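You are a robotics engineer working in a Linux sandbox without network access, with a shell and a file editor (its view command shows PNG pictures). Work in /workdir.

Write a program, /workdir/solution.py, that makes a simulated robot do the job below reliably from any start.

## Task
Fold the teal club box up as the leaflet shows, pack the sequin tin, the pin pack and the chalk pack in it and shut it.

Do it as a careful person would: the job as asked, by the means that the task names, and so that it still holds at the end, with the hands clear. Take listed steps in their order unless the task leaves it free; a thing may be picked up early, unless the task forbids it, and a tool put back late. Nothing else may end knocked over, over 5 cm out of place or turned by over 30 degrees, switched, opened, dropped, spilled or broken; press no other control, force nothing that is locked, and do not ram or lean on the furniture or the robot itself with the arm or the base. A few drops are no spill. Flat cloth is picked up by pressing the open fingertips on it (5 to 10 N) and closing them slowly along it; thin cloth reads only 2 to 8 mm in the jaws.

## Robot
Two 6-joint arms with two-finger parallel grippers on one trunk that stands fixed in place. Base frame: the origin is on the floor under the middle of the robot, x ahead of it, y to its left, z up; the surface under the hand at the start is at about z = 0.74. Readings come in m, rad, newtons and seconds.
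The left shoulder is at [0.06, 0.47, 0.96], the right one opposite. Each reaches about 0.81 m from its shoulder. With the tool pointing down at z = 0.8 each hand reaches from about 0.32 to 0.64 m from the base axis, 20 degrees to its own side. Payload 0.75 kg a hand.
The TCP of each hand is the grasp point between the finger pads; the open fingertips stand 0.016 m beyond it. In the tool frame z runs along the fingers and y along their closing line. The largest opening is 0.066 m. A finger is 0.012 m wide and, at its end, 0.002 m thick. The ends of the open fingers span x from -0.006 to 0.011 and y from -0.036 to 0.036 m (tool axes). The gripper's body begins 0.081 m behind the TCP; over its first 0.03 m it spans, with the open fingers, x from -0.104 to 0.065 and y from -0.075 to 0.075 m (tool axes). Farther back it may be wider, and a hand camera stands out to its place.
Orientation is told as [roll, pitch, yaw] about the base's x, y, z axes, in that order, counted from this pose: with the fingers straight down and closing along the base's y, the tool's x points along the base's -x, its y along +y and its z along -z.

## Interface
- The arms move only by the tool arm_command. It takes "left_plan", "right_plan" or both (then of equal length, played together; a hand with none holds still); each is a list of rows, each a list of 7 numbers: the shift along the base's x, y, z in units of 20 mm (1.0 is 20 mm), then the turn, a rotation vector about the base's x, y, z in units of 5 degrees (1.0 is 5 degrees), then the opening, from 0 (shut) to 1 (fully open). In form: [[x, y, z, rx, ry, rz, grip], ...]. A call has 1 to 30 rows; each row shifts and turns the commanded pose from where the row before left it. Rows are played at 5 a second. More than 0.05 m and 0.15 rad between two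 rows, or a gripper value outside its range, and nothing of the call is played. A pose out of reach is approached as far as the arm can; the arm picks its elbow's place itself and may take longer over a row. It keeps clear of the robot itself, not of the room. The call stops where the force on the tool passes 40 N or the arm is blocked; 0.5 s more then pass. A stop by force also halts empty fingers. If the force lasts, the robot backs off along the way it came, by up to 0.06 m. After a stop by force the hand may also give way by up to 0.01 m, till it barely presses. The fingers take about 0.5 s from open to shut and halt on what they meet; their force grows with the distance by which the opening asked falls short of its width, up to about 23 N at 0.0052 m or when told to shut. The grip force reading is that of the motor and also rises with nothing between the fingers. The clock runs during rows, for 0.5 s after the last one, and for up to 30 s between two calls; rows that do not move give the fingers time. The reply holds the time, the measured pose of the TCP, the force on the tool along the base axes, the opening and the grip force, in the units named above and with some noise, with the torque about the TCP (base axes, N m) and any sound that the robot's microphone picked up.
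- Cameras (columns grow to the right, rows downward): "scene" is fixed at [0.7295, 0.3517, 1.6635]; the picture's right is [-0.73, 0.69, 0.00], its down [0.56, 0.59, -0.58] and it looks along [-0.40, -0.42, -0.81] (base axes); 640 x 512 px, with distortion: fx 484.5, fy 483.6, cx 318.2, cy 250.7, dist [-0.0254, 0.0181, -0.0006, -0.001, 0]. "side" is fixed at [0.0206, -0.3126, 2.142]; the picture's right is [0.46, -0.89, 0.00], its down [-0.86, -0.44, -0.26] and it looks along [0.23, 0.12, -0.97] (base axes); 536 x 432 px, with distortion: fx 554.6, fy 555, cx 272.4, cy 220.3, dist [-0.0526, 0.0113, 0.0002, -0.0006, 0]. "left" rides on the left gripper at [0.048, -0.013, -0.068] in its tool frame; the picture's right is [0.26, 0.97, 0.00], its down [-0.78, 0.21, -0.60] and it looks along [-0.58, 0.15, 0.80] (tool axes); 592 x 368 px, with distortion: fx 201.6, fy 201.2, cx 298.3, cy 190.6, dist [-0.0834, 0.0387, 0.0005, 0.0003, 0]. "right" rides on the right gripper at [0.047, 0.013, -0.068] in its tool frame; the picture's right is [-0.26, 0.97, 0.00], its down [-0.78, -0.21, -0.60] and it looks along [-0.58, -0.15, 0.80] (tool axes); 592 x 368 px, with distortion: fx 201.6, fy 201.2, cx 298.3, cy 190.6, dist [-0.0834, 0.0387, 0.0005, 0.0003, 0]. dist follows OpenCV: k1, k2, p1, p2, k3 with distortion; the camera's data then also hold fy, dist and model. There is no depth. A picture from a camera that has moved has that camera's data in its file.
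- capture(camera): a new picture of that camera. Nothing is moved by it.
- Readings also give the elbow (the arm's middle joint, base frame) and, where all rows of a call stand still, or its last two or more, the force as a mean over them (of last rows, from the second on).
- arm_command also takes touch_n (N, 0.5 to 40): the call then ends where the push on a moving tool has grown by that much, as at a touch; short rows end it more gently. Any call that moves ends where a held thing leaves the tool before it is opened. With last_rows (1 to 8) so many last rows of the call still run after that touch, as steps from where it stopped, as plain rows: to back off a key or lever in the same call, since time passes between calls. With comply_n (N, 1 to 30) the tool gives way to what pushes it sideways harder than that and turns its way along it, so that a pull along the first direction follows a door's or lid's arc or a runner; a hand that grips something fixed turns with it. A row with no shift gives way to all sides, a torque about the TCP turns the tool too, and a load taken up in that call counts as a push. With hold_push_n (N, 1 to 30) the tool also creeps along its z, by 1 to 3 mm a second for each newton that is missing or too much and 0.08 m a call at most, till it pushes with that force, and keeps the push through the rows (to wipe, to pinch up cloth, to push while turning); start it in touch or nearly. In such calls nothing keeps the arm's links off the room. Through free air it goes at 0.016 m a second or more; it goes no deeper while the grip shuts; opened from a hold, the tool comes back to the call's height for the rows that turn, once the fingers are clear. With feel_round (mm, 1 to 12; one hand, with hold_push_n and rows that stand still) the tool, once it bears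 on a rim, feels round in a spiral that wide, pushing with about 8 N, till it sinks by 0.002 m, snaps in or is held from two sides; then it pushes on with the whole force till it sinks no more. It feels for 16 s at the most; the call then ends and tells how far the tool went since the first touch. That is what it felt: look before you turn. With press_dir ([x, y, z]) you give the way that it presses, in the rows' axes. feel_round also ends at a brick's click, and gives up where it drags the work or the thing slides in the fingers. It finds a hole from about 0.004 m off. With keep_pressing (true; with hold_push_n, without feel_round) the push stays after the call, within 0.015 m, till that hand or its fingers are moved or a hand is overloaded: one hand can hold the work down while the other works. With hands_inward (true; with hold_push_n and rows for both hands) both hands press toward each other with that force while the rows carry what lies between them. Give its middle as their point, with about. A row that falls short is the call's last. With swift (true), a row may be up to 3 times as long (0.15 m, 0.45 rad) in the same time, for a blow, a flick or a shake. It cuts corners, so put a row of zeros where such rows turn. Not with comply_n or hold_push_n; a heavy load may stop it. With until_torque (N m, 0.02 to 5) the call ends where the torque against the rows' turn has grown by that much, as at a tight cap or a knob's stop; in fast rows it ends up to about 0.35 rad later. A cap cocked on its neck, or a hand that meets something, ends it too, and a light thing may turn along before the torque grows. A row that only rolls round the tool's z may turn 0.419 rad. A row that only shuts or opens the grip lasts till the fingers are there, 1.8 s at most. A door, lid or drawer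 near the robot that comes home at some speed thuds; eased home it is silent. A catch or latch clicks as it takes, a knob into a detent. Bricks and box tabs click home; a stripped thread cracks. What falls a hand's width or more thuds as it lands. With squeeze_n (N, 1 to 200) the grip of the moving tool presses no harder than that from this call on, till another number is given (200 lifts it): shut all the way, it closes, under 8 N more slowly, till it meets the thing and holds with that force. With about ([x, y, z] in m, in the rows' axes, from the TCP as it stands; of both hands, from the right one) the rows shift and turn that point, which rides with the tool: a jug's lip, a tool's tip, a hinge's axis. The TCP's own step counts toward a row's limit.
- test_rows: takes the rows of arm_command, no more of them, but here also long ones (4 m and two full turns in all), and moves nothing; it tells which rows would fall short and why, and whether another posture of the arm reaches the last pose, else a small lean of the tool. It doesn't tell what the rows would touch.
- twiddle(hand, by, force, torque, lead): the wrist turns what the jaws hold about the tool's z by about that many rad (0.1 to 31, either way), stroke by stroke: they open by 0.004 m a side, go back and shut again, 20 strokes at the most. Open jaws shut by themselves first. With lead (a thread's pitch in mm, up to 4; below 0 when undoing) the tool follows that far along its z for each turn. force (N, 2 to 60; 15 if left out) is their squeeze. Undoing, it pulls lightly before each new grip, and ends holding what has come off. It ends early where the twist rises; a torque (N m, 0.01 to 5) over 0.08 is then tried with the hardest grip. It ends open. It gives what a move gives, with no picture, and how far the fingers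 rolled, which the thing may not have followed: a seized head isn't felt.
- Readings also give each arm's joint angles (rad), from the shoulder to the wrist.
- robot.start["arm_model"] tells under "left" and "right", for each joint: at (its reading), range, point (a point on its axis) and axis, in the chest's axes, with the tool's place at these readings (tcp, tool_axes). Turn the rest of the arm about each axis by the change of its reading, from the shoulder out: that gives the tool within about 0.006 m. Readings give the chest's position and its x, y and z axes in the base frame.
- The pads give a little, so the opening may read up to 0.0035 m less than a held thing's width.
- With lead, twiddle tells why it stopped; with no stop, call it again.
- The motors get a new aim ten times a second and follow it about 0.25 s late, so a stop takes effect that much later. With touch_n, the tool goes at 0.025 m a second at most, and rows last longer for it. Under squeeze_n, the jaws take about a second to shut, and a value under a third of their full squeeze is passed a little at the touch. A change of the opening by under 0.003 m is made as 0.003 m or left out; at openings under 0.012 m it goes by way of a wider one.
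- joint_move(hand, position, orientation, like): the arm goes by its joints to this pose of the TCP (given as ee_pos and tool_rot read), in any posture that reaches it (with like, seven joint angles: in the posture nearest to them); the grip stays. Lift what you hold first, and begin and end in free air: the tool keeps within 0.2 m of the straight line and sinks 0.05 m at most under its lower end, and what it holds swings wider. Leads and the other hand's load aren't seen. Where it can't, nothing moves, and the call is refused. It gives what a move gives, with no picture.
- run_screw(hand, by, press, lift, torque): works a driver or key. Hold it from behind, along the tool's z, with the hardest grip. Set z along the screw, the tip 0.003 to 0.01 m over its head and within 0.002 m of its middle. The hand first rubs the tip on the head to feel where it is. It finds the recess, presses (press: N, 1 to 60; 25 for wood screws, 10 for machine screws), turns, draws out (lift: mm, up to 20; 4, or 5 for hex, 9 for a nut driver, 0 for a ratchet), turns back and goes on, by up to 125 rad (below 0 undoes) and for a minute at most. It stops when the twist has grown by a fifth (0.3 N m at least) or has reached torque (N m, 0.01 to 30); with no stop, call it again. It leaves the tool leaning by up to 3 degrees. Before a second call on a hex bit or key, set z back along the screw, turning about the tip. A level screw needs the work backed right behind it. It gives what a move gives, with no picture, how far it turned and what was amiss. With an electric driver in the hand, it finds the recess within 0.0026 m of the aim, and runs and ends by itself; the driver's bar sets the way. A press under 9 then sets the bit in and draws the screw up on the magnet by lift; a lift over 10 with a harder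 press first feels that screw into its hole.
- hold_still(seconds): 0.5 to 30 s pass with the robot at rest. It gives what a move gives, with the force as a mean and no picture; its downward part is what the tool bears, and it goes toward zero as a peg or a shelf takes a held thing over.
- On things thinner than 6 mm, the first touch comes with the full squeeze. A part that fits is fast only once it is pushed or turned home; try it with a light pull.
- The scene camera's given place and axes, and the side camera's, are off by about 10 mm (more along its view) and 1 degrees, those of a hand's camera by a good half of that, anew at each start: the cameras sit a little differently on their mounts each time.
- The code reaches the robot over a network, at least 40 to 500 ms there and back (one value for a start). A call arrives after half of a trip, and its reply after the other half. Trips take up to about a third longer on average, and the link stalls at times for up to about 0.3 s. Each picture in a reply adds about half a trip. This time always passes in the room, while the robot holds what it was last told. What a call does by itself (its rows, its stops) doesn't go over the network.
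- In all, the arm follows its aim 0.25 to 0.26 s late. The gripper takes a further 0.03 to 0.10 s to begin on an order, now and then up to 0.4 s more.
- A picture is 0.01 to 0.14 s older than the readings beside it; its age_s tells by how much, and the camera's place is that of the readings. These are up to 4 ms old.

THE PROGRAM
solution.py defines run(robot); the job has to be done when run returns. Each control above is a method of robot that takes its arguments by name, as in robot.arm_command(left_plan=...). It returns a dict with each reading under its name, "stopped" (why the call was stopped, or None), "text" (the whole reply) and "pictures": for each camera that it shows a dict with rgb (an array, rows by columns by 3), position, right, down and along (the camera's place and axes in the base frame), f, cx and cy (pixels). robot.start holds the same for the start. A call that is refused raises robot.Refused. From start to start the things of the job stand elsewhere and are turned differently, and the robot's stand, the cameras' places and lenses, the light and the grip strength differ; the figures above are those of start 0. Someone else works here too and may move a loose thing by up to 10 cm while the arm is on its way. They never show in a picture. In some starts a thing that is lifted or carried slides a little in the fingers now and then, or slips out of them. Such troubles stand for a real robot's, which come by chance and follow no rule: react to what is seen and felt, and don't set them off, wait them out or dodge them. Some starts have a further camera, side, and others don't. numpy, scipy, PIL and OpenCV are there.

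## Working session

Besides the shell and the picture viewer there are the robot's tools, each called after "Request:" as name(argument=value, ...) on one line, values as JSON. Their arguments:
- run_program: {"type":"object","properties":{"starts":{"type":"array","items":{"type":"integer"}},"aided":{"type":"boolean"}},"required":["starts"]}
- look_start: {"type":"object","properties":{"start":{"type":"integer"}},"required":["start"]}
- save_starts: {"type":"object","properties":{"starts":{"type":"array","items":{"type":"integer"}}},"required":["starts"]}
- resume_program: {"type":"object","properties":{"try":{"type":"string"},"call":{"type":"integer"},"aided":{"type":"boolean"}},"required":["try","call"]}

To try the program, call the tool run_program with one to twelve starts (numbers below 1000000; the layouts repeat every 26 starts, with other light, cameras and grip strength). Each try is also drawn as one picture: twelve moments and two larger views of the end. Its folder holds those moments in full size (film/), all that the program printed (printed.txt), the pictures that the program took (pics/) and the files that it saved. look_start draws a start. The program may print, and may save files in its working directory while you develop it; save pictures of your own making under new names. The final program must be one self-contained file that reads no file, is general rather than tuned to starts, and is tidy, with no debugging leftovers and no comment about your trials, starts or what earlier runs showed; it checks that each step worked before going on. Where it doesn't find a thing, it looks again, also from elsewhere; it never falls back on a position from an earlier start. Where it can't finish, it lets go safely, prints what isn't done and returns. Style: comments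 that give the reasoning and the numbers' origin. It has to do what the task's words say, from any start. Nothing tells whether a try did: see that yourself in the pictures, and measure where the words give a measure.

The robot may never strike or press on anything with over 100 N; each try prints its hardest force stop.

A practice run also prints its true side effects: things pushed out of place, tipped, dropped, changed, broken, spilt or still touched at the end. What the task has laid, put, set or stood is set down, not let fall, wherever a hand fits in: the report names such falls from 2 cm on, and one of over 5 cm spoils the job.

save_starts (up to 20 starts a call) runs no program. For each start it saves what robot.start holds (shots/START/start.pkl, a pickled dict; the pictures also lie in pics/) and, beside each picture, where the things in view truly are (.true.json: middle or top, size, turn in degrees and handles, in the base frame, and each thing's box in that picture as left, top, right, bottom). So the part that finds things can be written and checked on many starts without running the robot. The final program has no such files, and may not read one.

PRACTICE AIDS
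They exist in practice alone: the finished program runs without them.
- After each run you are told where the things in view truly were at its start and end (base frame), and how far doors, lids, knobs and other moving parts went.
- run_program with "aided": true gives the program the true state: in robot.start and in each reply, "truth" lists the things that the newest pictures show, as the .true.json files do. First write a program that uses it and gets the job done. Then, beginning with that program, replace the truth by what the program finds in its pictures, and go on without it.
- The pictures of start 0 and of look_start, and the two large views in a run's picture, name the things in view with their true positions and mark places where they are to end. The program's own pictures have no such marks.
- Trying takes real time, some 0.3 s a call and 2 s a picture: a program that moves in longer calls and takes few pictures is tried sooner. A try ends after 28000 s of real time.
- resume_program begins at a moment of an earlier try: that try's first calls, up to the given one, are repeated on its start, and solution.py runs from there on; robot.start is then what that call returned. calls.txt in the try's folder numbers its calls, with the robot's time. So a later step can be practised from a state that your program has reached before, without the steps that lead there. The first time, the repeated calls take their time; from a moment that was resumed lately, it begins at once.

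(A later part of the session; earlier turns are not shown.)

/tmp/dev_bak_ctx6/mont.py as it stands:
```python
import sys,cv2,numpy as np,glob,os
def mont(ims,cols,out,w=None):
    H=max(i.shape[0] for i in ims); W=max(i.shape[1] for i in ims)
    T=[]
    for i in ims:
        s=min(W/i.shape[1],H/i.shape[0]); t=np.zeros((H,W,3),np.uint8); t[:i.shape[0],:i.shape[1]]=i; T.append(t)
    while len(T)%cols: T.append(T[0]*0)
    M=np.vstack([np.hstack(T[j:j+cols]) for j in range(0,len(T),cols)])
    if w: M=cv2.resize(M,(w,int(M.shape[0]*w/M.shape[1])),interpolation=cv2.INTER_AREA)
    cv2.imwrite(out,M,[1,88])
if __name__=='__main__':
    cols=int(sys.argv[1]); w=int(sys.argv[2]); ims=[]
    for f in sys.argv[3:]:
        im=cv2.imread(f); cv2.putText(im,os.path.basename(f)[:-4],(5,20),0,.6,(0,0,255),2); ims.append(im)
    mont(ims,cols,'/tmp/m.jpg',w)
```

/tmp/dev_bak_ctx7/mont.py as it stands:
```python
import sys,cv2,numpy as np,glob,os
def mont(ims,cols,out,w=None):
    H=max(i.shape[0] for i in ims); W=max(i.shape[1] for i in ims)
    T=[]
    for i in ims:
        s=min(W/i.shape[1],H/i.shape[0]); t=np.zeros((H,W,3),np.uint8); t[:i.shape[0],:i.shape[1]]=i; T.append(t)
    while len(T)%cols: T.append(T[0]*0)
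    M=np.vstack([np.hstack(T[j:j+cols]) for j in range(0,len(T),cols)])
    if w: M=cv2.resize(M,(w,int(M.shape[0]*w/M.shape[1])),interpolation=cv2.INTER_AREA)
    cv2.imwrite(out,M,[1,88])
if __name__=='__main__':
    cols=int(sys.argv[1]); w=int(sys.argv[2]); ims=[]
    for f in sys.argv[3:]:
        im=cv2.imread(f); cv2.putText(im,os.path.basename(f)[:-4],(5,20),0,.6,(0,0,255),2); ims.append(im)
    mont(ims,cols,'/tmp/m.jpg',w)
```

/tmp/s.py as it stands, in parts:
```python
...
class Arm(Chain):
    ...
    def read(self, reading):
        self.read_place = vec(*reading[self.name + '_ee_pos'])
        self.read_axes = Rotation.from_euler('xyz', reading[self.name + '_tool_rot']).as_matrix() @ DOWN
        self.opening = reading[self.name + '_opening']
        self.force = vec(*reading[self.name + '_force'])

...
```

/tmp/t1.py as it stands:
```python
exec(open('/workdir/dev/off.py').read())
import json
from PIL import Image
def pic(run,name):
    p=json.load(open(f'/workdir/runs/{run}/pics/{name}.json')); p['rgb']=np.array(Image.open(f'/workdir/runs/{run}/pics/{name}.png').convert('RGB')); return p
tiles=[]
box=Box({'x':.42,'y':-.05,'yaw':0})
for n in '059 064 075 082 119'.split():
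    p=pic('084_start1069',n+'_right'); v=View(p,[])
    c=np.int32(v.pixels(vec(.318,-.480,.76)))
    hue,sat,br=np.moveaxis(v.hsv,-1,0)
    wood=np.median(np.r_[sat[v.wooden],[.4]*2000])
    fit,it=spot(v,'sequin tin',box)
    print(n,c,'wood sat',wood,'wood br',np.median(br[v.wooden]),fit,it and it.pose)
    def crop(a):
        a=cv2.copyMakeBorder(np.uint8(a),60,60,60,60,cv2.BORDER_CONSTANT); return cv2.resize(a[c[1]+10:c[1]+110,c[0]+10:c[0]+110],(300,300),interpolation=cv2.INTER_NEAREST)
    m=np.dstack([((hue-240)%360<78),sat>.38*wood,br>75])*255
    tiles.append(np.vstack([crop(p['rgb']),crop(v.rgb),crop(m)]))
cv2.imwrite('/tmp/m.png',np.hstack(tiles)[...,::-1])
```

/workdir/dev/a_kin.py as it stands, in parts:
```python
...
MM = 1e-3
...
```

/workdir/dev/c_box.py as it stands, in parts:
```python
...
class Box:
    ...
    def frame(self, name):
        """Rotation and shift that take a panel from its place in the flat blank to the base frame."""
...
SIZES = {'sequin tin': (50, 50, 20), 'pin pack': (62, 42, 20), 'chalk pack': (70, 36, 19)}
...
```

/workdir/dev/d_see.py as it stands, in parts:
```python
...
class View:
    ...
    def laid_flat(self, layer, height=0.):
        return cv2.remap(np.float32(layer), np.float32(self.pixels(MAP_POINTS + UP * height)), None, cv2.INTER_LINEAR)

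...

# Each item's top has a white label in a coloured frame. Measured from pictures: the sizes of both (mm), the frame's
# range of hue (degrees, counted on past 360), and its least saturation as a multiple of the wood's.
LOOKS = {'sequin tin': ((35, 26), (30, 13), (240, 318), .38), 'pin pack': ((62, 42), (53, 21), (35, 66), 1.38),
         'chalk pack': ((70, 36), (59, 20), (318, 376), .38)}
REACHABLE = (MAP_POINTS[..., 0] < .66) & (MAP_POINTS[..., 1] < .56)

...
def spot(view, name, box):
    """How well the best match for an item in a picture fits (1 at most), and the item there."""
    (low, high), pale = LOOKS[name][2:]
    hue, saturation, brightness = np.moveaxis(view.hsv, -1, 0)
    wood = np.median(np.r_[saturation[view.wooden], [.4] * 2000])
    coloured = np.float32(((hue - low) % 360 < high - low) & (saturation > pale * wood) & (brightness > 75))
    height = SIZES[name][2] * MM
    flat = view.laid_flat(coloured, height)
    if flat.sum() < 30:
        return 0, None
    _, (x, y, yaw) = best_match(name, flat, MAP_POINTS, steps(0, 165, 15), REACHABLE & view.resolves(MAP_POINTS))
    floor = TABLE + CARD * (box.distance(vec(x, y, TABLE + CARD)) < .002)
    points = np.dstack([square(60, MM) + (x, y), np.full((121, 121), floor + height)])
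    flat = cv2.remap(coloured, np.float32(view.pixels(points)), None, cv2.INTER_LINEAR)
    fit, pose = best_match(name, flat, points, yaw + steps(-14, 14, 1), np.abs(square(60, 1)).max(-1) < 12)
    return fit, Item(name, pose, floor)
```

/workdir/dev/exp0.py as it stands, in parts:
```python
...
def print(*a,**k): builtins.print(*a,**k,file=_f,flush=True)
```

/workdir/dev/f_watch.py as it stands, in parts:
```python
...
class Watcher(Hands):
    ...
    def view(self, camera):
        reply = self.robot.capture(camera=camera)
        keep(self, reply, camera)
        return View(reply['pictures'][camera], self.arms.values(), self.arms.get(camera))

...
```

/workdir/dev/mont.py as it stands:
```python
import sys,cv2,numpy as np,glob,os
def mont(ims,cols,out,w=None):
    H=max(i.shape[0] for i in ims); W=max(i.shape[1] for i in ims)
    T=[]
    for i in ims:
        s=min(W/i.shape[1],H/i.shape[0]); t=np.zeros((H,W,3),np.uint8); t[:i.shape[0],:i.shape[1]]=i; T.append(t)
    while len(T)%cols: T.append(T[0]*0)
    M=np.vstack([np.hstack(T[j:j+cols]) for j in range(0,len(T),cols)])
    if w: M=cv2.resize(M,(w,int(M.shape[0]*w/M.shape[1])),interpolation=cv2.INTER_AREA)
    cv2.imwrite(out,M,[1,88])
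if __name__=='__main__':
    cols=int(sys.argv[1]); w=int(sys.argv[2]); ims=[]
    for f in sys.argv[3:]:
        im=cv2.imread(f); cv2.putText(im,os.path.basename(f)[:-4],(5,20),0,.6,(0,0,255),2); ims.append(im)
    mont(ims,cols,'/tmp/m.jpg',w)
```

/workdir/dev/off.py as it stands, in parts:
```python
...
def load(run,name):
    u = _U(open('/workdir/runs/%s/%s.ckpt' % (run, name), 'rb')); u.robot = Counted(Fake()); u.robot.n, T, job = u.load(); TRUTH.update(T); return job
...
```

```bash
cd /workdir/dev; python3 - <<'E'
import pickle,numpy as np,collections
R=pickle.load(open('/tmp/spot.pkl','rb'))
L=collections.defaultdict(list)
for f,r in R.items(): L[f.split('/')[3],f.split('_')[-1]].append(r['sequin tin',75][2])
print({k[0][-4:]+k[1][0]:(int(min(v)),int(np.median(v)),int(max(v))) for k,v in L.items()})
for n,rel in (('sequin tin',.3),('pin pack',.5),('chalk pack',.45)):
    a=np.array([r[n,75][0] for r in R.values()]); b=np.array([r[n,rel][0] for r in R.values()])
    print(n,'old hits',(a>.38).sum(),'new',(b>.38).sum(),'mean both',a[(a>.38)&(b>.38)].mean(),b[(a>.38)&(b>.38)].mean())
    for f,r in R.items():
        o,w=r[n,75],r[n,rel]; d=np.hypot(o[1][0]-w[1][0],o[1][1]-w[1][1])
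        if (o[0]>.38)!=(w[0]>.38) or (o[0]>.38 and d>.0025): print('  ',f[14:],'%.2f %.2f'%(o[0],w[0]),np.round(o[1],3),np.round(w[1],3),int(w[2]))
    print('  hist new',np.histogram(b,np.arange(0,1.01,.1))[0],'old',np.histogram(a,np.arange(0,1.01,.1))[0])
E
grep -n "brightness\|> 70\|, 60)\|LINE\b" *.py | grep -v "^t_\|^x_" | head -20
```

```text
{'1040r': (191, 216, 228), '1040l': (166, 214, 243), '1041r': (121, 182, 200), '1041l': (120, 167, 212), '1046r': (112, 169, 208), '1046l': (147, 153, 168), '1047r': (150, 188, 206), '1047l': (160, 175, 200), '1049r': (96, 209, 243), '1049l': (164, 182, 220), '1050r': (162, 179, 203), '1050l': (174, 195, 212), '1060r': (150, 174, 208), '1060l': (147, 178, 197), '1061r': (133, 173, 187), '1061l': (128, 140, 159), '1062r': (162, 190, 230), '1062l': (136, 156, 180), '1063r': (168, 186, 200), '1063l': (150, 167, 189), '1064r': (184, 202, 228), '1064l': (177, 185, 200), '1065r': (165, 203, 223), '1065l': (153, 178, 222), '1066r': (150, 199, 246), '1066l': (164, 193, 217), '1067r': (151, 175, 209), '1067l': (160, 172, 203), '1068r': (141, 180, 208), '1068l': (122, 155, 181), '1069r': (113, 130, 150), '1069l': (158, 162, 166), '1070r': (156, 226, 234), '1070l': (184, 196, 216), '1071r': (150, 222, 240), '1071l': (121, 195, 251)}
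sequin tin old hits 81 new 87 mean both 0.7253782933140979 0.7277395732608842
   081_start1041/pics/341_right.png 0.37 0.38 [  0.411  -0.383 164.   ] [  0.411  -0.383 164.   ] 188
   084_start1069/pics/059_right.png 0.00 0.61 [0 0 0] [ 0.323 -0.487 40.   ] 127
   084_start1069/pics/064_right.png 0.13 0.64 [ 0.323 -0.487 39.   ] [ 0.323 -0.487 39.   ] 136
   084_start1069/pics/075_right.png 0.00 0.82 [0 0 0] [ 0.325 -0.475 40.   ] 122
   084_start1069/pics/082_right.png 0.00 0.86 [0 0 0] [ 0.316 -0.477 40.   ] 113
   084_start1069/pics/119_right.png 0.24 0.78 [ 0.318 -0.479 39.   ] [ 0.318 -0.479 40.   ] 145
  hist new [367   3   9   9   0   7  23  35  21   0] old [371   4   9   9   1   8  19  35  18   0]
pin pack old hits 66 new 65 mean both 0.6630209216704736 0.6636016249656678
   081_start1047/pics/371_right.png 0.47 0.44 [ 0.296 -0.408 46.   ] [ 0.294 -0.411 45.   ] 190
   084_start1067/pics/626_left.png 0.38 0.38 [0.426 0.015 5.   ] [0.426 0.015 5.   ] 203
  hist new [345  20  32  14   4  15  17  15  11   1] old [344  21  32  14   4  14  19  16   9   1]
chalk pack old hits 84 new 85 mean both 0.6501351683622315 0.6503860868868374
   081_start1049/pics/439_left.png 0.37 0.43 [  0.607   0.284 132.   ] [  0.608   0.285 128.   ] 197
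   084_start1061/pics/409_left.png 0.45 0.45 [ 0.492  0.297 29.   ] [ 0.489  0.295 31.   ] 150
   084_start1068/pics/545_left.png 0.64 0.62 [ 0.528  0.314 32.   ] [ 0.525  0.312 32.   ] 150
  hist new [317  35  25  13  12  10  36  17   9   0] old [317  35  25  14  10  13  33  18   9   0]
d_see.py:9:LINE = 20       # by so much at least a cut rim is redder than the card beside it
d_see.py:39:        wood = colours[(colours[:, 0] > colours[:, 2] * 1.1) & (colours[:, 1] > 70) & (colours.max(1) < 245)]
d_see.py:93:        return cv2.inRange(self.hsv, (22, .17, 60), (55, .6, 256)) > 0
d_see.py:184:        strength = np.nan_to_num(np.where(self.outline[:, None], step / .2, lines[:, 4:-4] / LINE))
d_see.py:270:        total += 12 * np.sum(np.minimum(lines / LINE / 2, 1) - .4)
d_see.py:371:    hue, saturation, brightness = np.moveaxis(view.hsv, -1, 0)
d_see.py:373:    coloured = np.float32(((hue - low) % 360 < high - low) & (saturation > pale * wood) & (brightness > 75))
g_fold.py:374:        spots = [('lid', x, y) for x in (-60, -40, -20, 0, 20, 40, 60) for y in (165, 185)]
o_map.py:13:        p=job.plan_fold(side+' side',[(side + ' side', 134.5 * sign, y) for y in (-60, -30, 0, 30, 60)],[('base', x * sign, y) for x in (-45, -10) for y in (-50, -25, 0, 25, 50)],140,40)
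```

```bash
cd /workdir/dev; cat ed.py; python3 - <<'E'
s=open('d_see.py').read()
old=s[s.index("# Each item's top has a white label"):s.index("REACHABLE =")]
new='''# Each item's top has a white label in a coloured frame. Measured from pictures: the sizes of both (mm), the frame's
# range of hue (degrees, counted on past 360), and its least saturation and brightness as multiples of the wood's.
LOOKS = {'sequin tin': ((35, 26), (30, 13), (240, 318), .38, .3), 'pin pack': ((62, 42), (53, 21), (35, 66), 1.38, .45),
         'chalk pack': ((70, 36), (59, 20), (318, 376), .38, .4)}
'''
s=s.replace(old,new)
old=s[s.index("    (low, high), pale = LOOKS[name][2:]"):s.index("    height = SIZES[name][2] * MM\n    flat = view.laid_flat(coloured")]
new='''    (low, high), pale, dark = LOOKS[name][2:]
    hue, saturation, brightness = np.moveaxis(view.hsv, -1, 0)
    # Where the picture shows next to no wood, that of an average picture stands in for it.
    wood = np.median(np.r_[view.hsv[view.wooden], [[38, .4, 170]] * 2000], axis=0)
    coloured = np.float32(((hue - low) % 360 < high - low) & (saturation > pale * wood[1]) & (brightness > dark * wood[2]))
'''
s=s.replace(old,new)
open('d_see.py','w').write(s)
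E
grep -n "LOOKS" *.py | grep -v "^t_\|^x_\|^o_"; export OMP_NUM_THREADS=1; sed -i 's/^cv2.imwrite.*//' /tmp/t1.py; python3 /tmp/t1.py; for s in 1060 1061; do cat ../runs/084_start$s/printed.txt; ls ../runs/084_start$s/pics | grep png | tail -32 | tr '\n' ' '; echo; done
```

```text
def sub(f, *pairs):
    t = open('/workdir/dev/' + f).read()
    for a, b in pairs:
        assert t.count(a) == 1, (f, a, t.count(a))
        t = t.replace(a, b)
    open('/workdir/dev/' + f, 'w').write(t)
def between(f, first, last, new):
    t = open('/workdir/dev/' + f).read(); i = t.index(first); j = t.index(last, i) if last else len(t)
    open('/workdir/dev/' + f, 'w').write(t[:i] + new + t[j:])
d_see.py:343:LOOKS = {'sequin tin': ((35, 26), (30, 13), (240, 318), .38, .3), 'pin pack': ((62, 42), (53, 21), (35, 66), 1.38, .45),
d_see.py:355:    frame, label = (vec(*size) * MM for size in LOOKS[name][:2])
d_see.py:370:    (low, high), pale, dark = LOOKS[name][2:]
059 [212 346] wood sat 0.3687828779220581 wood br 126.84103 0.6071485 [ 0.3 -0.5 40. ]
064 [214 346] wood sat 0.3653925508260727 wood br 134.44403 0.64177775 [ 0.3 -0.5 39. ]
075 [203 118] wood sat 0.3642199635505676 wood br 121.85267 0.8155096 [ 0.3 -0.5 40. ]
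082 [312  92] wood sat 0.3932807743549347 wood br 112.40699 0.8644539 [ 0.3 -0.5 40. ]
119 [315  96] wood sat 0.39363376796245575 wood br 144.66647 0.77897143 [ 0.3 -0.5 40. ]
Looking again, since the fingertip slipped over the edge.
Looking again, since the fingertip slipped over the edge.
The box is folded, packed and shut.
553_right.png 558_right.png 560_right.png 562_left.png 563_right.png 564_left.png 569_right.png 578_right.png 583_right.png 587_right.png 589_left.png 590_right.png 591_left.png 596_left.png 601_left.png 611_left.png 616_left.png 618_left.png 620_right.png 621_left.png 622_right.png 628_left.png 635_right.png 637_right.png 652_right.png 655_left.png 656_right.png 657_left.png 662_right.png 664_left.png 665_right.png 666_left.png 
Looking again, since the fingertip slipped over the edge.
Looking again, since the fingertip slipped over the edge.
Looking again, since a hand was stopped at its work.
The box is folded, packed and shut.
590_left.png 592_right.png 593_left.png 594_right.png 596_left.png 599_right.png 605_right.png 615_right.png 620_right.png 623_right.png 625_left.png 626_right.png 627_left.png 633_left.png 638_left.png 647_left.png 652_left.png 654_left.png 656_right.png 657_left.png 658_right.png 662_left.png 669_right.png 673_right.png 685_right.png 687_left.png 688_right.png 689_left.png 694_right.png 696_left.png 697_right.png 698_left.png 
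```

```bash
cd /workdir/dev; cat h_pack.py j_job.py
```

```text
# ---------------------------------------------------------------- packing

SQUEEZE = 9     # N; light cartons are spoilt by a hard grip
# Where the things go in the box (mm), long sides along x. This leaves room for the fingers, the wings and the flap.
PLACES = {'sequin tin': (-38, 22), 'pin pack': (33, 26), 'chalk pack': (0, -28)}


class Packer(Folder):

    def item_grips(self, arm, item, lean, yaws, opening):
        """Grips across an item's width, leaning along its length, with the fingertips 5 mm over its floor."""
        foot = vec(*item.pose[:2], item.floor + .005)
        way = Way(self.box, foot + UP * .08, opening).to(foot + UP * .02).to(foot, step=.005)
        grips = [Grip(arm, tool_axes(leaning(level(yaw), lean), level(yaw + 90)), 0, -abs(lean) * .012) for yaw in yaws]
        return rated(grips, [way], self.obstacles(item.name))

    def carrying_grips(self, item, goals):
        """The best grips, if any, to take an item and to set it down, and at which of the goals. The lean is the same in both."""
        choices, width = [], item.size[1]
        self.room.free_spots.append(item.pose[:2])
        yaws = item.pose[2] + np.arange(0, 360, 20 if item.round and item.floor == TABLE else 180)
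        for arm, lean in product(self.arms.values(), range(-40, 41, 10)):
            picks = (item.floor == TABLE and self.item_grips(arm, item, lean, yaws, FULL_OPENING)
                     or self.item_grips(arm, item, lean, yaws, width + .01))
            for goal in goals if picks else ():
                places = self.item_grips(arm, goal, lean, goal.pose[2] + vec(0, 180), width + .008)
                choices += [(pick, place, goal) for pick, place in product(picks, places)]
        return max(choices, key=lambda choice: choice[0].merit + choice[1].merit, default=None)

    def carry(self, name, goals):
        """Takes an item to one of the goals. It is looked at once more from just above, as it may have been moved."""
        self.let_go()
        for _ in range(6):
            item = self.search(name)
            choice = self.carrying_grips(item, goals)
            if not choice:
                raise Trouble(f'no hand can take the {name} to its place')
            pick, place, goal = choice
            arm, width = pick.arm, item.size[1]
            self.approach(pick)
            self.settle(arm)
            del self.items[name]
            self.notice([self.view(arm.name)])
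            if name in self.items and item.offset(self.items[name]) < .003:
                break
        else:
            raise Trouble(f'the {name} is not where it was seen')
        if self.follow(pick, pick.ways[0])[2] > .005:
            raise Trouble(f'the fingers do not get round the {name}')
        self.jaws(arm, 0, squeeze_n=SQUEEZE)
        self.jaws(arm, 0)
        say(self, 'grip %s %.1f %.1f' % (name, arm.opening * 1e3, self.reply[arm.name + '_finger_force']), pick)
        del self.items[name]
        if abs(arm.opening - width) > .006:
            raise Trouble(f'the {name} is not gripped across its width')
        here, axes = arm.pose(arm.q)
        arm.load = (item.corners() - here) @ axes
        try:
            self.follow(pick, Way(self.box, pick.ways[0].points[-1], width).by(UP * .02, step=.005).by(UP * .06))
            self.view(arm.name)  # DEBUG
            self.set_down(place, goal)
        except Trouble:
            if arm.load is not None and arm.opening > width - .008:
                self.set_down(pick, item, True)
            raise

    def set_down(self, grip, goal, anyhow=False):
        arm, width, (top, *_, foot) = grip.arm, goal.size[1], grip.ways[0].points
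        if norm(arm.tip() - top) > .02:
            if anyhow:
                self.go(arm, arm.postures(vec(*arm.tip()[:2], max(arm.tip()[2], top[2])), arm.pose(arm.q)[1], 0), width)
            if arm_gap(self.other(arm).balls(self.other(arm).q, FULL_OPENING), grip.swept) < .05:
                self.park(self.other(arm))
            self.go(arm, arm.postures(top, grip.axes, 0), width)
        self.settle(arm)
        if arm.opening < width - .008:
            raise Trouble(f'the {goal.name} slipped out of the fingers')
        if goal.floor > TABLE and not anyhow:
            self.confirm(arm)
        down = Way(self.box, top, width).to(foot + UP * .02).to(foot, step=.004).to(force=-UP * 3, rows=2).to(rows=2)
        miss = self.follow(grip, down)
        say(self, 'down', grip)
        if miss[2] > .009 and not anyhow:
            raise Trouble(f'the {goal.name} does not reach the floor')
        arm.load = None
        self.jaws(arm, width + .008)
        self.follow(grip, Way(self.box, grip.tip(), width + .008).to(foot + UP * .025, step=.006).to(top))
        self.jaws(arm, FULL_OPENING, squeeze_n=ANY_SQUEEZE)
        self.notice([self.view(arm.name)])

    def set_aside(self, name, wanted, boxes):
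        """Puts an item on bare table near the wanted place and clear of the boxes."""
        item, others = self.search(name), self.obstacles(name)
        spots = np.array(list(product(steps(.36, .58, .01), steps(-.62, .62, .01), [TABLE])))
        gaps = [box.distance(spots) - .07 for box in boxes] + [other.distance(spots) - .065 for other in others]
        spots = spots[(np.min(gaps, axis=0) > 0) & self.bare(spots, item)]
        if not len(spots):
            raise Trouble(f'there is no room for the {name}')
        spots = spots[np.argsort(norm(spots - wanted, axis=1))[:21:10]]
        self.carry(name, [Item(name, (*spot[:2], yaw)) for spot in spots for yaw in (0, 30, -30)])

    def clear_table(self):
        """Finds the items and takes them out of the way of the flat blank and of the hands that work round it."""
        for name in SIZES:
            self.search(name)
        poses = [self.stage_pose(stage) for stage in ('sides', 'front', 'lid')]
        boxes = [self.box.changed(dict(zip(POSE, pose))) for pose in poses[:2]] + self.underway(poses[0])[::2]
        for name in SIZES:
            def clear():
                corners = self.search(name).corners()
                return min(box.distance(corners).min() - (.028 if box in boxes[:2] else .014) for box in boxes) > 0
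            self.until(clear, lambda: self.set_aside(name, self.items[name].middle, boxes), {}, f'the {name} is in the way')

    def place_of(self, name):
        x, y = PLACES[name]
        return Item(name, (*self.box.at('base', x if self.lid_left else -x, y)[:2], self.box.pose[2]), TABLE + CARD)

    def packed(self, name, leeway):
        """Whether an item lies in the box, that near to its place and with room round it for the wings and the flap."""
        item = self.search(name)
        x, y, _ = ((item.corners() - self.box.middle) @ self.box.axes).T / MM
        return (np.abs(x).max() < 77 and -65 < y.min() and y.max() < 76 and item.floor > TABLE
                and item.offset(self.place_of(name)) < leeway)

    def make_handy(self, item):
        """Takes an item to a spot from which a hand can carry it into the box. If someone has put it where the fingers
        can't get at it, then its neighbour is taken away first, or else the box is moved off for the while."""
        box, side = self.box, np.sign(item.pose[1] - self.box.pose[1])
        handy = vec(.42, .36 * side, TABLE)
        if item.floor == TABLE and not self.carrying_grips(item, [item]):
            neighbours = [other for other in self.obstacles(item.name)[1:] if other.distance(item.corners()).min() < .03
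                          and self.carrying_grips(other, [other])]
            if neighbours:
                self.set_aside(neighbours[0].name, handy, [box])
            else:
                self.bring(box.pose - vec(0, .13 * side, 0))
        self.set_aside(item.name, handy, [box, self.box])
        self.bring(box.pose, 2)

    def pack(self, name, leeway):
        def step():
            self.bring(self.stage_pose('shut'), 1 if self.setbacks else 2)
            if not self.carrying_grips(self.search(name), [self.place_of(name)]):
                self.make_handy(self.items[name])
            self.carry(name, [self.place_of(name)])
        self.until(lambda: self.packed(name, leeway), step, {}, f'the {name} is not in the box', 5)


# ---------------------------------------------------------------- the job

class Job(Shutter):

    def fold_box(self):
        """The leaflet's steps. The wings and the flap are creased before the back wall is raised, since only a lid that
        lies on the table can be held while they are."""
        sides = ('right', 'left') if self.lid_left else ('left', 'right')
        for side in sides:
            self.fold_side(side)
        mark(self, 'sides')
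        for end, side in product(('back', 'front'), sides):
            self.fold_ear(f'{side} {end} ear')
        mark(self, 'ears')
        self.fold_front()
        mark(self, 'front')
        for side in sides:
            self.fold_ear(f'{side} back ear')
        self.fold_flap()
        for side in sides:
            self.fold_wing(side)
        mark(self, 'wings')
        self.fold_back()
        mark(self, 'back')

    def pack_all(self):
        """Packs the items in the task's order, each within 20 mm of its place if that can be done, so as to leave room
        for the next. A second round makes sure that they all lie inside."""
        for name in SIZES:
            with suppress(Trouble):
                self.pack(name, .02)
        for name in SIZES:
            self.pack(name, np.inf)

    def finish(self):
        """Takes the hands away, and makes sure that the lid stays shut by itself."""
        self.park()
        self.take(self.robot.hold_still(seconds=8))
        self.look(SHUT)
        self.shut()
        self.park()


def run(robot):
    job = Job(robot)
    work = [('finding the box', job.survey), ('making room for the box', job.clear_table), ('folding the box', job.fold_box),
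            ('packing it', job.pack_all), ('shutting it', job.shut), ('checking that it stays shut', job.finish)]
    for number, (_, step) in enumerate(work):
        try:
            step()
        except Exception as trouble:    # whatever has gone wrong, no hand may be left pressing on the box
            print(f'Gave up: {trouble}. Not done: {", ".join(name for name, _ in work[number:])}.')
            job.withdraw()
            with suppress(Trouble):
                job.park()
            return
    print('The box is folded, packed and shut.')
```

```bash
cd /workdir/dev; A=../runs/084_start1060/pics; B=../runs/084_start1061/pics; python3 mont.py 3 1500 $A/589_left.png $A/590_right.png $A/665_right.png $B/625_left.png $B/626_right.png $B/697_right.png
```

```text
(no output)
```

View /tmp/m.jpg

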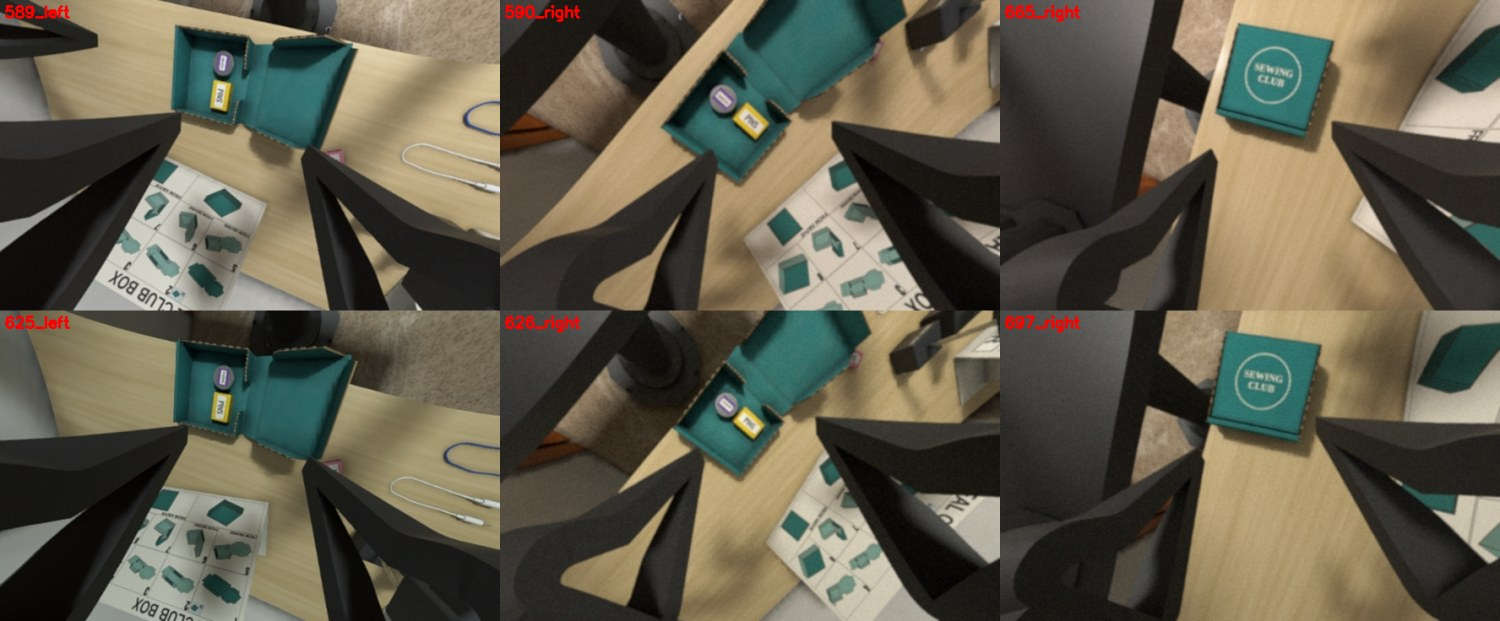

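View /workdir/start0/pics/000_scene.png

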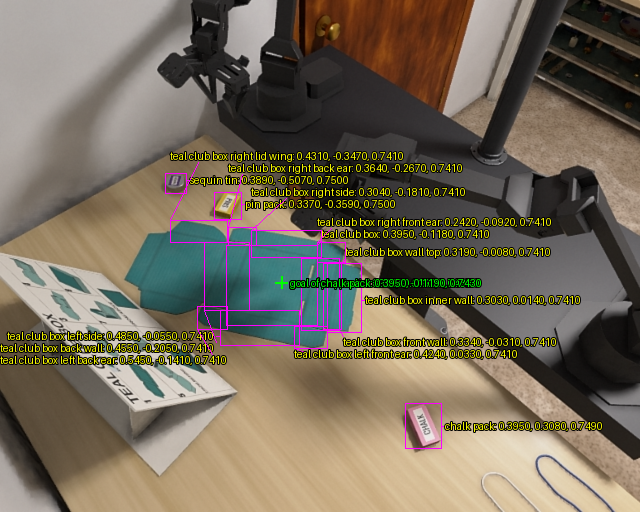

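```bash
cd /workdir/dev; ls /workdir/*.png /workdir/dev/*.png /workdir/dev/*.jpg 2>/dev/null; cat g_fold.py
```

```text
# ---------------------------------------------------------------- folding

CREASE_TORQUE = 1.3     # N m that it takes to turn a crease, for each metre of its length
PRY = 16                # N against a cut edge: a lift by friction needs thrice the crease's 4 N, and the joints take up some
# Where a hand holds the box for work on the front wall and on the back wall. Far back on the base, a leaning finger
# only gets down in the gap between the two back ears.
BEHIND_FRONT = [('base', x, 30) for x in (-25, 0, 25)] + [('base', 0, 55)]
BEFORE_BACK = [('base', x, y) for x in (-45, -25, 0, 25, 45) for y in (-40, -20, 0)]
# The angles at which the creases come to rest after each piece of work.
TILTED, RAISED = {'back': 18, 'lid': 0}, {'back': 29, 'lid': 4, 'flap': 55}
LOCKED = {'front': 90, 'top': 82, 'inner': 98, 'right side': 89, 'left side': 89, 'right front ear': 90, 'left front ear': 90}


def crease_force(box, crease, point):
    """The push square to the card with which a fingertip at that point keeps a crease turning."""
    parent, spot, away, _ = PANELS[crease]
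    length = np.ptp(OUTLINES[crease] @ away[::-1])
    lever = np.cross(np.cross(box.away(crease), box.inward(crease)), point - box.at(parent, *spot))
    return lever * CREASE_TORQUE * length / (lever @ lever)


def prying_ways(box, crease, edge, top, push, held=None):
    """A flat panel leaves no gap for a finger. So the fingertip pushes against its cut edge and lifts it by friction.
    The push goes toward the place where the blank is held, or the blank would turn about that."""
    foot, out = box.at(*edge, -1.5), box.away(crease)
    aside = ZERO if held is None else ((held - foot) / ((foot - held) @ out) + out) * vec(1, 1, 0)
    down = Way(box, foot + out * .008 + UP * .06, FULL_OPENING).by(-UP * .055)
    touch = down.onward().by(-UP * .005, force=-UP * 4, rows=2).to(foot, -out * 4 - UP * 4, step=.003)
    for forward, downward, rows in (7, 4, 2), (7, 11, 3), (push, 11, 2), (push, 4, 3):
        touch.to(force=(aside - out) * forward - UP * downward, rows=rows)
    lift = touch.onward()
    for angle in steps(0, top, top / 14):
        bent = box.changed({crease: angle})
        point = bent.at(*edge, -1.5)
        lift.to(point, crease_force(bent, crease, point) * min(1, .6 + angle / 10) + (aside - bent.away(crease)) * push, box=bent)
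    lift.to(rows=3)
    off = lift.onward().by(bent.away(crease) * .008, force=ZERO, rows=3)
    return [down, touch, lift, off.to(foot + out * .008 + UP * (point - foot)[2])]


def sweeping_way(box, crease, edge, top, tilt):
    """The pad goes under a raised edge and carries it round; past upright the fingertip presses on the card's face."""
    rest, out = box.state[crease], box.changed({crease: 0}).away(crease)
    rim, down = box.at(*edge, -1.5), leaning(-out, tilt)
    under = min(rim[2] - TABLE - MM, .014)
    way = Way(box, rim + out * .01 + UP * .015, FULL_OPENING).to(rim + out * .008 + down * under, step=.008)
    way.to(rim + down * under, step=.003)
    for angle in steps(rest, top, 4.5):
        bent = box.changed({crease: angle})
        rim = bent.at(*edge, -1.5)
        point = rim + (down if angle < 90 - tilt else -bent.away(crease)) * np.interp(angle, [50, 80], [under, .014])
        turning = crease_force(bent, crease, rim if angle < 90 - tilt else point)
        way.to(point, turning - bent.away(crease) * norm(turning) * np.interp(angle, [20, 60], [1.5, 0]), box=bent)
    return way


def easing_way(way, rest, crease, away=UP * .04):
    """Back along a sweep till the crease is at rest, so that the panel doesn't snap back, and then up."""
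    back = way.onward()
    for box, point in list(zip(way.boxes, way.points))[::-3]:
        if box.state[crease] > rest - 25:
            back.to(point, ZERO, box=box, step=.02)
    return back.by(away, step=.02)


def ear_ways(box, ear, top, grip=None):
    """A fingertip goes round an ear's upright crease and back. It pushes low down and far out, and sinks all the while:
    higher up, or rising, it would turn the side wall instead. The way stands back by as much as the grip's finger
    sticks out toward the ear."""
    _, (x, y), _, _ = PANELS[ear]
    rest = box.state[ear]

    def tip(angle, height):
        bent = box.changed({ear: angle})
        point = bent.at(ear, np.sign(x) * 95, y + np.sign(y) * np.interp(angle, [30, 90], [42, 37]), -1.5)
        if grip:
            point = point - bent.inward(ear) * (FINGER_CORNERS * vec(1, grip.finger, 1) @ grip.axes.T @ bent.inward(ear)).max()
        return vec(*point[:2], TABLE + height)

    def opening(angle):
        # The other finger has to come down inside the ear, however far out that stands.
        return np.interp(angle, [-20, 30], [FULL_OPENING, .04])

    way = Way(box, tip(rest - 30, .09), opening(rest - 15)).by(-UP * .04, step=.015).to(tip(rest - 15, .016))
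    for angle in steps(rest - 8, top, 8):
        point, bent = tip(angle, np.interp(angle, [70, top], [.016, .012])), box.changed({ear: angle})
        way.to(point, crease_force(bent, ear, point) * (angle > rest), opening(angle), box.changed({ear: max(angle, rest)}))
    back = way.onward()
    for angle in steps(top, 50, 20)[1:]:
        back.to(tip(angle, np.interp(angle, [80, top], [.007, .012])), ZERO, box=box.changed({ear: max(angle, 80)}), step=.02)
    return [way, back.by(UP * .08, step=.02)]


def rolled(box, angle):
    """The box with its front wall upright and the inner wall turned over it by that angle, on its two creases."""
    top = min(angle * .6, 90)
    return box.changed({'front': 89, 'top': top, 'inner': angle - top})


def rolling_way(box):
    """The leading fingertip pushes the front wall upright and turns the inner wall over and down, while the other one
    comes down outside the front wall. It begins close to the two creases, where its lever on the lower one is a third
    longer than on the upper one: if the upper one took all the turn, the tabs would stay too high for their slots."""
    def tip(bent):
        return bent.at('inner', 0, np.interp(bent.state['top'] + bent.state['inner'], [75, 115], [-153, -165]), -1.5)

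    along, forward, _ = box.axes.T
    rest = box.state['top'] + box.state['inner']
    uprights = [box.changed({'front': angle}) for angle in steps(box.state['front'] - 8, 88, 5)]
    if rest < 45:
        way = Way(box, tip(box) - forward * .035 + UP * .05, .05).by(-UP * .05)
        for bent in uprights:
            way.to(tip(bent), crease_force(bent, 'front', tip(bent)) * (bent.state['front'] > box.state['front']), box=bent)
    else:
        # An inner wall that has been rolled before would curl up under that push. So the hand tilts, and the outer
        # fingertip pushes on the front wall itself.
        def leading(bent, tilt):
            return bent.at('front', 0, -119, -1.5) + spin(along * rad(tilt)) @ forward * np.interp(tilt, [0, 42], [.036, .064])

        way, rest = Way(box, leading(box, 42) - forward * .022 + UP * .06, .064, turn=along * rad(42)).by(-UP * .06), 125
        for bent in uprights:
            way.to(leading(bent, 42), forward * 5 * (bent.state['front'] > box.state['front']), box=bent)
        for tilt in steps(42, 0, 6):
            way.to(leading(bent, tilt), forward * 3, np.interp(tilt, [0, 42], [.036, .064]), turn=along * rad(tilt))
    outside = rolled(box, 0).at('front', 0, -110, -1.5)
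    for angle in steps(rest, 148, 7):
        bent = rolled(box, angle)
        force = crease_force(bent, 'inner', tip(bent)) * (UP if angle > 90 else .75)
        way.to(tip(bent), force, np.interp(angle, [105, 125], [.05, (tip(bent) - outside) @ forward + .004]), bent)
    return way.to(vec(*way.points[-1][:2], TABLE + .012), ZERO, step=.004)


def straddling_way(box):
    """The open jaws come down round the double wall where that already stands."""
    return Way(box, box.at('base', 0, -51, 80), .044).by(-UP * .0695)


def tilting_ways(box, wing, top):
    """The jaws take a wing and turn the lid by it about the back wall's crease. They pull a little all the while: a push
    along the lid would buckle its own crease, and a crease that has once been folded stays the softer one."""
    def turn_on(way, angle, pull):
        bent = box.changed({'back': angle, 'lid': np.interp(angle, [box.state['back'], top], [box.state['lid'], 0])})
        point = bent.at(wing, *spot)
        way.to(point, (crease_force(bent, 'back', point) + bent.away('lid') * 3) * pull, box=bent,
               turn=turn_between(box.frame('lid')[0], bent.frame('lid')[0]))

    spot = PANELS[wing][2][0] * 97, 205
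    down = Way(box, box.at(wing, *spot) + box.inward('lid') * .06, .03).to(box.at(wing, *spot))
    tilt = down.onward().to(opening=0., rows=4)
    for angle in steps(box.state['back'], top, 3)[1:]:
        turn_on(tilt, angle, 1)
    off = tilt.onward()
    for angle in steps(top, top / 2, 5)[1:]:
        turn_on(off, angle, 0)
    return [down, tilt, off.to(opening=.03, rows=4).by(UP * .07, step=.02)]


def raising_way(box, x):
    """The pad goes under the lid's raised far end and carries it up; the hand tilts over with it. The pad keeps its depth,
    since the rim would jam if it had to slide up it. The lid's own crease gives by some 13 degrees meanwhile."""
    out, way, under = box.axes[:, 1], None, min(box.at('lid', x, 284)[2] - TABLE - .002, .026)
    for angle in steps(box.state['back'], 92, 3):
        bent = box.changed({'back': angle, 'lid': max(box.state['lid'], min((angle - box.state['back']) * .6, 8 + angle * .1))})
        tilt, rim = np.interp(angle, [10, 80], [35, 50]), bent.at('lid', x, 284, -1.5)
        steep = angle + bent.state['lid'] > 90 - tilt
        point = rim + (-bent.away('lid') if steep else leaning(-out, tilt)) * under
        if not way:
            way = Way(box, point + out * .05 + UP * .05, FULL_OPENING).to(point + out * .03).to(point, step=.005)
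        way.to(point, crease_force(bent, 'back', point if steep else rim), box=bent, turn=-box.axes[:, 0] * rad(tilt - 35))
    return way


class Folder(Mover):

    def fold(self, stage, least, step, expected, failure, also=lambda: True):
        """Repeats a step, with the box at that stage's pose, till the creases stay at their least angles."""
        def brought_step():
            self.bring(self.stage_pose(stage) + self.nudge, 1 if self.setbacks or stage != self.stage else 2.5)
            self.stage = stage
            step()
        self.nudge = vec(0, 0, 0)
        self.until(lambda: also() and all(self.box.state[crease] >= angle for crease, angle in least.items()),
                   brought_step, expected, failure, 7)

    def stroke(self, crease, edges, spots, top, pried=None, push=PRY, press=0, dwell=4):
        """Strokes a panel up to the top angle by one of the edges, with the other hand on one of the spots. There the
        fingertip presses on by so many newtons and dwells for so many seconds: a crease sets better for being held."""
        box, tilt, pried, push = self.box, 8, pried or crease, push + 2 * min(self.setbacks, 2)
        out, workers, edge_of = box.changed({crease: 0}).away(crease), [], {}
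        flat = box.at(*edges[0], -1.5)[2] < box.changed({pried: 0, crease: 0}).at(*edges[0], -1.5)[2] + .005
        for edge in edges:
            sweep = sweeping_way(box.changed({pried: 14}) if flat else box, crease, edge, top, tilt)
            ways = prying_ways(box, pried, edge, 40, push) * int(flat) + [sweep, easing_way(sweep, top * .6, crease)]
            for arm in self.arms.values():
                workers += rated(pad_grips(arm, out, tilt), ways, self.obstacles())
            edge_of |= {grip: edge for grip in workers if grip.ways is ways}

        def fit(worker, holder):
            # A push that is out of line with the hold needs friction that is then missing for the lift.
            line = worker.ways[0].points[0] - holder.ways[0].points[-1]
            return -(np.cross(line, out)[2] / (line @ out) / .22) ** 2
        worker, holder = self.pair_up(workers, spots, fit)
        sweep, ease = worker.ways[-2:]
        self.approach(worker)
        shift = ZERO
        if flat:
            shift = self.pry(worker, prying_ways(box, pried, edge_of[worker], 40, push, holder.ways[0].points[-1]), out)
        self.follow(worker, sweep.to(force=sweep.forces[-1] + unit(sweep.forces[-1]) * press, rows=3), shift)
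        self.take(self.robot.hold_still(seconds=dwell))
        say(self, 'dwell', worker, [crease])
        self.follow(worker, ease, shift)
        self.box = box.changed({crease: .62 * (top - 10)})

    def pry(self, grip, ways, out):
        """Pries an edge up and returns how far from its expected place the fingertip found it."""
        down, touch, lift, off = ways
        self.follow(grip, down)
        miss = self.follow(grip, touch)
        say(self, 'touch', grip)
        if miss[2] < -.003:
            # No table here, so its edge may be what the fingertip met. For another try the card shall stick out over it.
            miss[2], self.nudge, self.stage = 0, self.nudge * .5 - vec(.016, 0, 0), None
        shift = out * (miss @ out) + UP * miss[2]
        if norm(shift) > .015 or self.follow(grip, lift, shift) @ out < -.012:
            raise Trouble('the fingertip slipped over the edge')
        say(self, 'lift', grip)
        self.follow(grip, off, shift)
        return shift

    def fold_side(self, side):
        """Near 148 degrees the ears bear on the blank. A harder press would bend them back, so a long dwell does the rest."""
        wall, sign = side + ' side', 1 if side == 'right' else -1
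        edges = [(wall, 134.5 * sign, y) for y in (-55, -28, 0, 28, 55)]
        spots = [('base', x * sign, y) for x in (-45, -10) for y in (-50, -25, 0, 25, 50)]
        self.fold('sides', {wall: 81}, lambda: self.stroke(wall, edges, spots, 154, press=6, dwell=16),
                  {wall: 88, side + ' front ear': -15, side + ' back ear': -15}, f'the {wall} does not stay up')

    def square_side(self, side):
        """Pushes a side wall in till its ears stop it. Friction in the crease leaves it wherever other work has pushed
        it out to, up to some 15 degrees."""
        wall, sign, workers = side + ' side', 1 if side == 'right' else -1, []
        out = self.box.axes[:, 0] * sign
        for y in (-45, 0, 45):
            first, last = (self.box.changed({wall: angle}).at(wall, sign * 124, y, -1.5)
                           for angle in (self.box.state[wall] - 15, 93))
            push = Way(self.box, first + UP * .05, .03).by(-UP * .05).to(last, -out * 4, step=.004).to(rows=2)
            back = push.onward().to(first, ZERO, step=.004).by(UP * .05, step=.02)
            for arm in self.arms.values():
                workers += rated(pad_grips(arm, out, 8, range(-40, 41, 10)), [push, back], self.obstacles())
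        worker, _ = self.pair_up(workers, [('base', x, y) for x in (-35, 0, 35) for y in (-30, 10, 50)])
        self.approach(worker)
        for way in worker.ways:
            self.follow(worker, way)
            say(self, 'square', worker, [wall])

    def push_ear(self, ear, top):
        box, workers = self.box, []
        ways = ear_ways(box, ear, top)
        across, along = (unit(box.changed({ear: angle}).inward(ear) * vec(1, 1, 0)) for angle in (0, 90))
        for arm in self.arms.values():
            grips = [Grip(arm, tool_axes(leaning(across, 13) + along * np.tan(rad(lean)), -(across + along * .4) * finger),
                          finger, -abs(lean - 32) * .012) for lean in (0, 10, 20, 32, 40, 46) for finger in (1, -1)]
            workers += rated(grips, ways, self.obstacles())
        spots = [('base', x, y) for x in (-35, 0, 35) for y in (-45, 0, 45)] + [('back', 0, 105), ('front', 0, -105)]
        worker, _ = self.pair_up(workers, spots, lambda _, grip: -(norm(grip.ways[0].points[-1] - ways[0].points[-1]) / .25) ** 2)
        worker.ways = ear_ways(box, ear, top, worker)
        self.approach(worker)
        self.follow(worker, worker.ways[0])
        self.take(self.robot.hold_still(seconds=2))
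        say(self, 'ear', worker, [ear, PANELS[ear][0]])
        self.follow(worker, worker.ways[1])
        self.box = box.changed({ear: .62 * (top - 10)})

    def fold_ear(self, ear):
        """A back ear that sprang outward would push the back wall open. A front ear is better left a little outward: the
        front wall will carry it in, and the inner wall has to come down inside it."""
        top, rest, least = (160, 93, 86) if 'back' in ear else (144, 80, 68)
        self.fold('front', {ear: least}, lambda: self.push_ear(ear, top), {ear: rest, PANELS[ear][0]: 75},
                  f'the {ear} does not stay in')

    def pinch_front(self, ways):
        """Gets the jaws round the front wall and the inner wall, shuts them, and returns where it felt the two to be."""
        box, forward = self.box, self.box.axes[:, 1]
        worker, _ = self.pair_up(rated(pad_grips(self.front_hand, forward, 0), ways, self.obstacles()), BEHIND_FRONT)
        arm, middle = worker.arm, Grip(worker.arm, worker.axes)
        self.approach(worker)
        for way in ways:
            self.follow(worker, way)
            say(self, 'roll', worker, ['front', 'top', 'inner'])
        self.jaws(arm, 0)
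        # The tabs meet the floor 20 degrees short of their slots, and wedge there unless the hand lifts a little.
        for lift, pull in (3, 0), (6, 0), (8, 10), (8, 20):
            self.follow(middle, Way(box, middle.tip()).to(force=UP * lift - forward * pull, rows=3).to(rows=4))
            say(self, 'pinched %.1f' % (arm.opening * 1e3), middle, ['front', 'top', 'inner'])
            if arm.opening < 3 * CARD + .002:
                break
        if abs(arm.opening - 3 * CARD) > .003:
            raise Trouble('the inner wall does not close on the front wall')
        # Let go now, the inner wall would spring off the slots. So the inner finger alone holds it to the ears and drags
        # it down, till the tabs are in the slots or at least caught in their mouths.
        drag = Way(box, worker.tip()).to(force=-forward * 17, rows=3).to(opening=.02, rows=3)
        self.follow(worker, drag.to(force=-forward * 17 - UP * 20, rows=6).to(rows=3))
        say(self, 'dragged', worker, ['front', 'top', 'inner'])
        wall = worker.tip() - forward * 1.5 * CARD
        off = Way(box, middle.tip(), .02, drag.forces[-1]).to(force=ZERO, rows=3)
        # The jaws open wide before they rise, or a wall that springs open would wedge in them and lift the box.
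        off.to(wall + UP * .003, opening=.024, rows=2).to(opening=FULL_OPENING, rows=4)
        self.follow(middle, off.by(UP * .07, step=.02))
        say(self, 'left', middle, ['front', 'top', 'inner'])
        self.box = rolled(box, 180)
        return vec(*wall[:2], TABLE + .052)

    def press_front(self, top, clicks):
        """Presses on the double wall's top till the microphone has heard that many clicks. The fingertips lie across it if
        they can, so as to bear on its highest part, over the inner wall. The other hand stays where it is: till the tabs
        are in their slots, a jolt would make the wall spring open."""
        (along, forward, _), arm, holder = self.box.axes.T, self.front_hand, self.lid_hand
        spot = top + forward * .0025
        down = Way(self.box, spot + UP * .04).to(spot + UP * .006).to(spot, rows=2)
        grips = [Grip(arm, tool_axes(leaning(along, lean), along * way), 0, -abs(lean) * .02)
                 for lean in (-20, -10, 0, 10, 20) for way in (1, -1)] + [Grip(arm, arm.pose(arm.q)[1], 0, -2)]
        grips = rated(grips, [down, down.onward().to(force=-UP * 27)], self.obstacles())
        for grip in grips:
            grip.merit += crowding(arm_gap(holder.balls(holder.q, 0), grip.swept)) - .2 * norm(grip.path(down).q[0] - arm.q)
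        presser = best(grips, 'the top of the front wall')
        log('presser', len(grips), presser.merit, presser.bias)
        self.approach(presser)
        self.settle(arm, 1.5 * MM)
        self.follow(presser, down)
        for force in 16, 22, 27:
            if self.clicks < clicks:
                down = down.onward().to(force=-UP * force, rows=3).to(rows=3)
                self.follow(presser, down)
                say(self, 'pressed %d' % force, presser, ['front', 'top', 'inner'])
        self.follow(presser, down.onward().by(UP * .002, force=ZERO, rows=2).by(UP * .04))

    def fold_front(self):
        def stands():
            return self.box.state['front'] > 80

        def lock():
            if stands():
                top = self.pinch_front([straddling_way(self.box)])
            else:
                # With the sides leaning out, the ears slip inside the inner wall and jam it.
                low = [side for side in ('right', 'left') if self.box.state[side + ' side'] < 87]
                for side in low:
                    self.square_side(side)
                if low:
                    self.look({side + ' side': 87 for side in low})
                top = self.pinch_front([rolling_way(self.box)])
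            if self.clicks < both_tabs:
                self.press_front(top, both_tabs)
        both_tabs = self.clicks + 2
        # A harder push than 12 N on its edge would buckle the inner wall at its own crease.
        self.fold('front', {'front': 30}, lambda: self.stroke('front', [('inner', 0, -182.5)], BEHIND_FRONT, 100, 'top', 12),
                  {'front': 51, 'top': 9, 'inner': 0}, 'the front wall does not stay up')
        self.fold('front', {}, lock, LOCKED, 'the front wall is not locked', lambda: stands() and self.clicks >= both_tabs)
        self.box = self.box.changed(LOCKED)

    def fold_wing(self, side):
        """A wing has to come to rest a little past upright, or it will land on the side wall when the lid is shut."""
        wing, sign = side + ' wing', 1 if side == 'right' else -1
        edges = [(wing, 121 * sign, y) for y in (190, 210, 230, 250)]
        spots = [('lid', x * sign, y) for x in (-45, -10, 15) for y in (165, 190, 215, 240)]
        self.fold('lid', {wing: 84}, lambda: self.stroke(wing, edges, spots, 152), {wing: 92}, f'the {wing} does not stay up')

    def fold_flap(self):
        """The lid has no catch. The flap is creased only so far that it will press on the front wall from inside and
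        hold the lid shut by friction."""
        edges = [('flap', x, 322) for x in (-40, -20, 0, 20, 40)]
        spots = [('lid', x, y) for x in (-60, -40, -20, 0, 20, 40, 60) for y in (165, 185)]
        self.fold('lid', {'flap': 48}, lambda: self.stroke('flap', edges, spots, 112), {'flap': 64}, 'the flap does not stay up')

    def tilt_lid(self):
        workers = []
        for wing, top in product(('right wing', 'left wing'), (56, 48)):
            # The jaws hold the wing a little past upright, so as not to undo its crease.
            box = self.box.changed({wing: 93})
            grips = [Grip(self.lid_hand, tool_axes(-box.away(wing) - box.away('lid') * np.tan(rad(lean)), box.inward(wing) * way),
                          0, (top - 56) * .08) for lean in range(25, 51, 5) for way in (1, -1)]
            workers += rated(grips, tilting_ways(box, wing, top), self.obstacles())
        worker, _ = self.pair_up(workers, BEFORE_BACK)
        down, tilt, off = worker.ways
        self.approach(worker)
        self.follow(worker, down)
        self.settle(worker.arm, 1.5 * MM)
        self.follow(worker, tilt)
        self.take(self.robot.hold_still(seconds=6))
        say(self, 'tilt', worker, ['back', 'lid', 'left wing', 'right wing'])
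        self.follow(worker, off)
        self.box = self.box.changed(TILTED)

    def lift_lid(self):
        out, workers = self.box.axes[:, 1], []
        for x in (-12, 0, 12):
            sweep = raising_way(self.box, x)
            ways = [sweep, easing_way(sweep, 50, 'back', out * .06)]
            workers += rated(pad_grips(self.lid_hand, out, 35), ways, self.obstacles())
        worker, _ = self.pair_up(workers, BEFORE_BACK)
        sweep, ease = worker.ways
        self.approach(worker)
        self.follow(worker, sweep)
        self.take(self.robot.hold_still(seconds=4))
        say(self, 'back', worker, ['back', 'lid'])
        self.follow(worker, ease)
        self.box = self.box.changed(RAISED)

    def fold_back(self):
        """A hand that holds a wing cannot turn far enough, so that only opens a gap for the stroke from below. Each is
        judged by the height of the lid's far end, which should come to rest at about 60 mm and then at 100 mm."""
        def above(height):
            return lambda: self.box.at('lid', 0, 284)[2] > TABLE + height
        self.fold('lid', {}, self.tilt_lid, TILTED, 'the lid does not come off the table', above(.022))
        self.fold('lid', {}, self.lift_lid, RAISED, 'the back wall does not stay up', above(.088))
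```

```bash
cd /workdir/dev; python3 - <<'E'
import cv2
im=cv2.imread('../runs/084_start1069/pics/077_scene.png')[105:275,200:370]
cv2.imwrite('/tmp/l.png',cv2.resize(im,None,fx=6,fy=6,interpolation=cv2.INTER_CUBIC))
E
```

```text
(no output)
```

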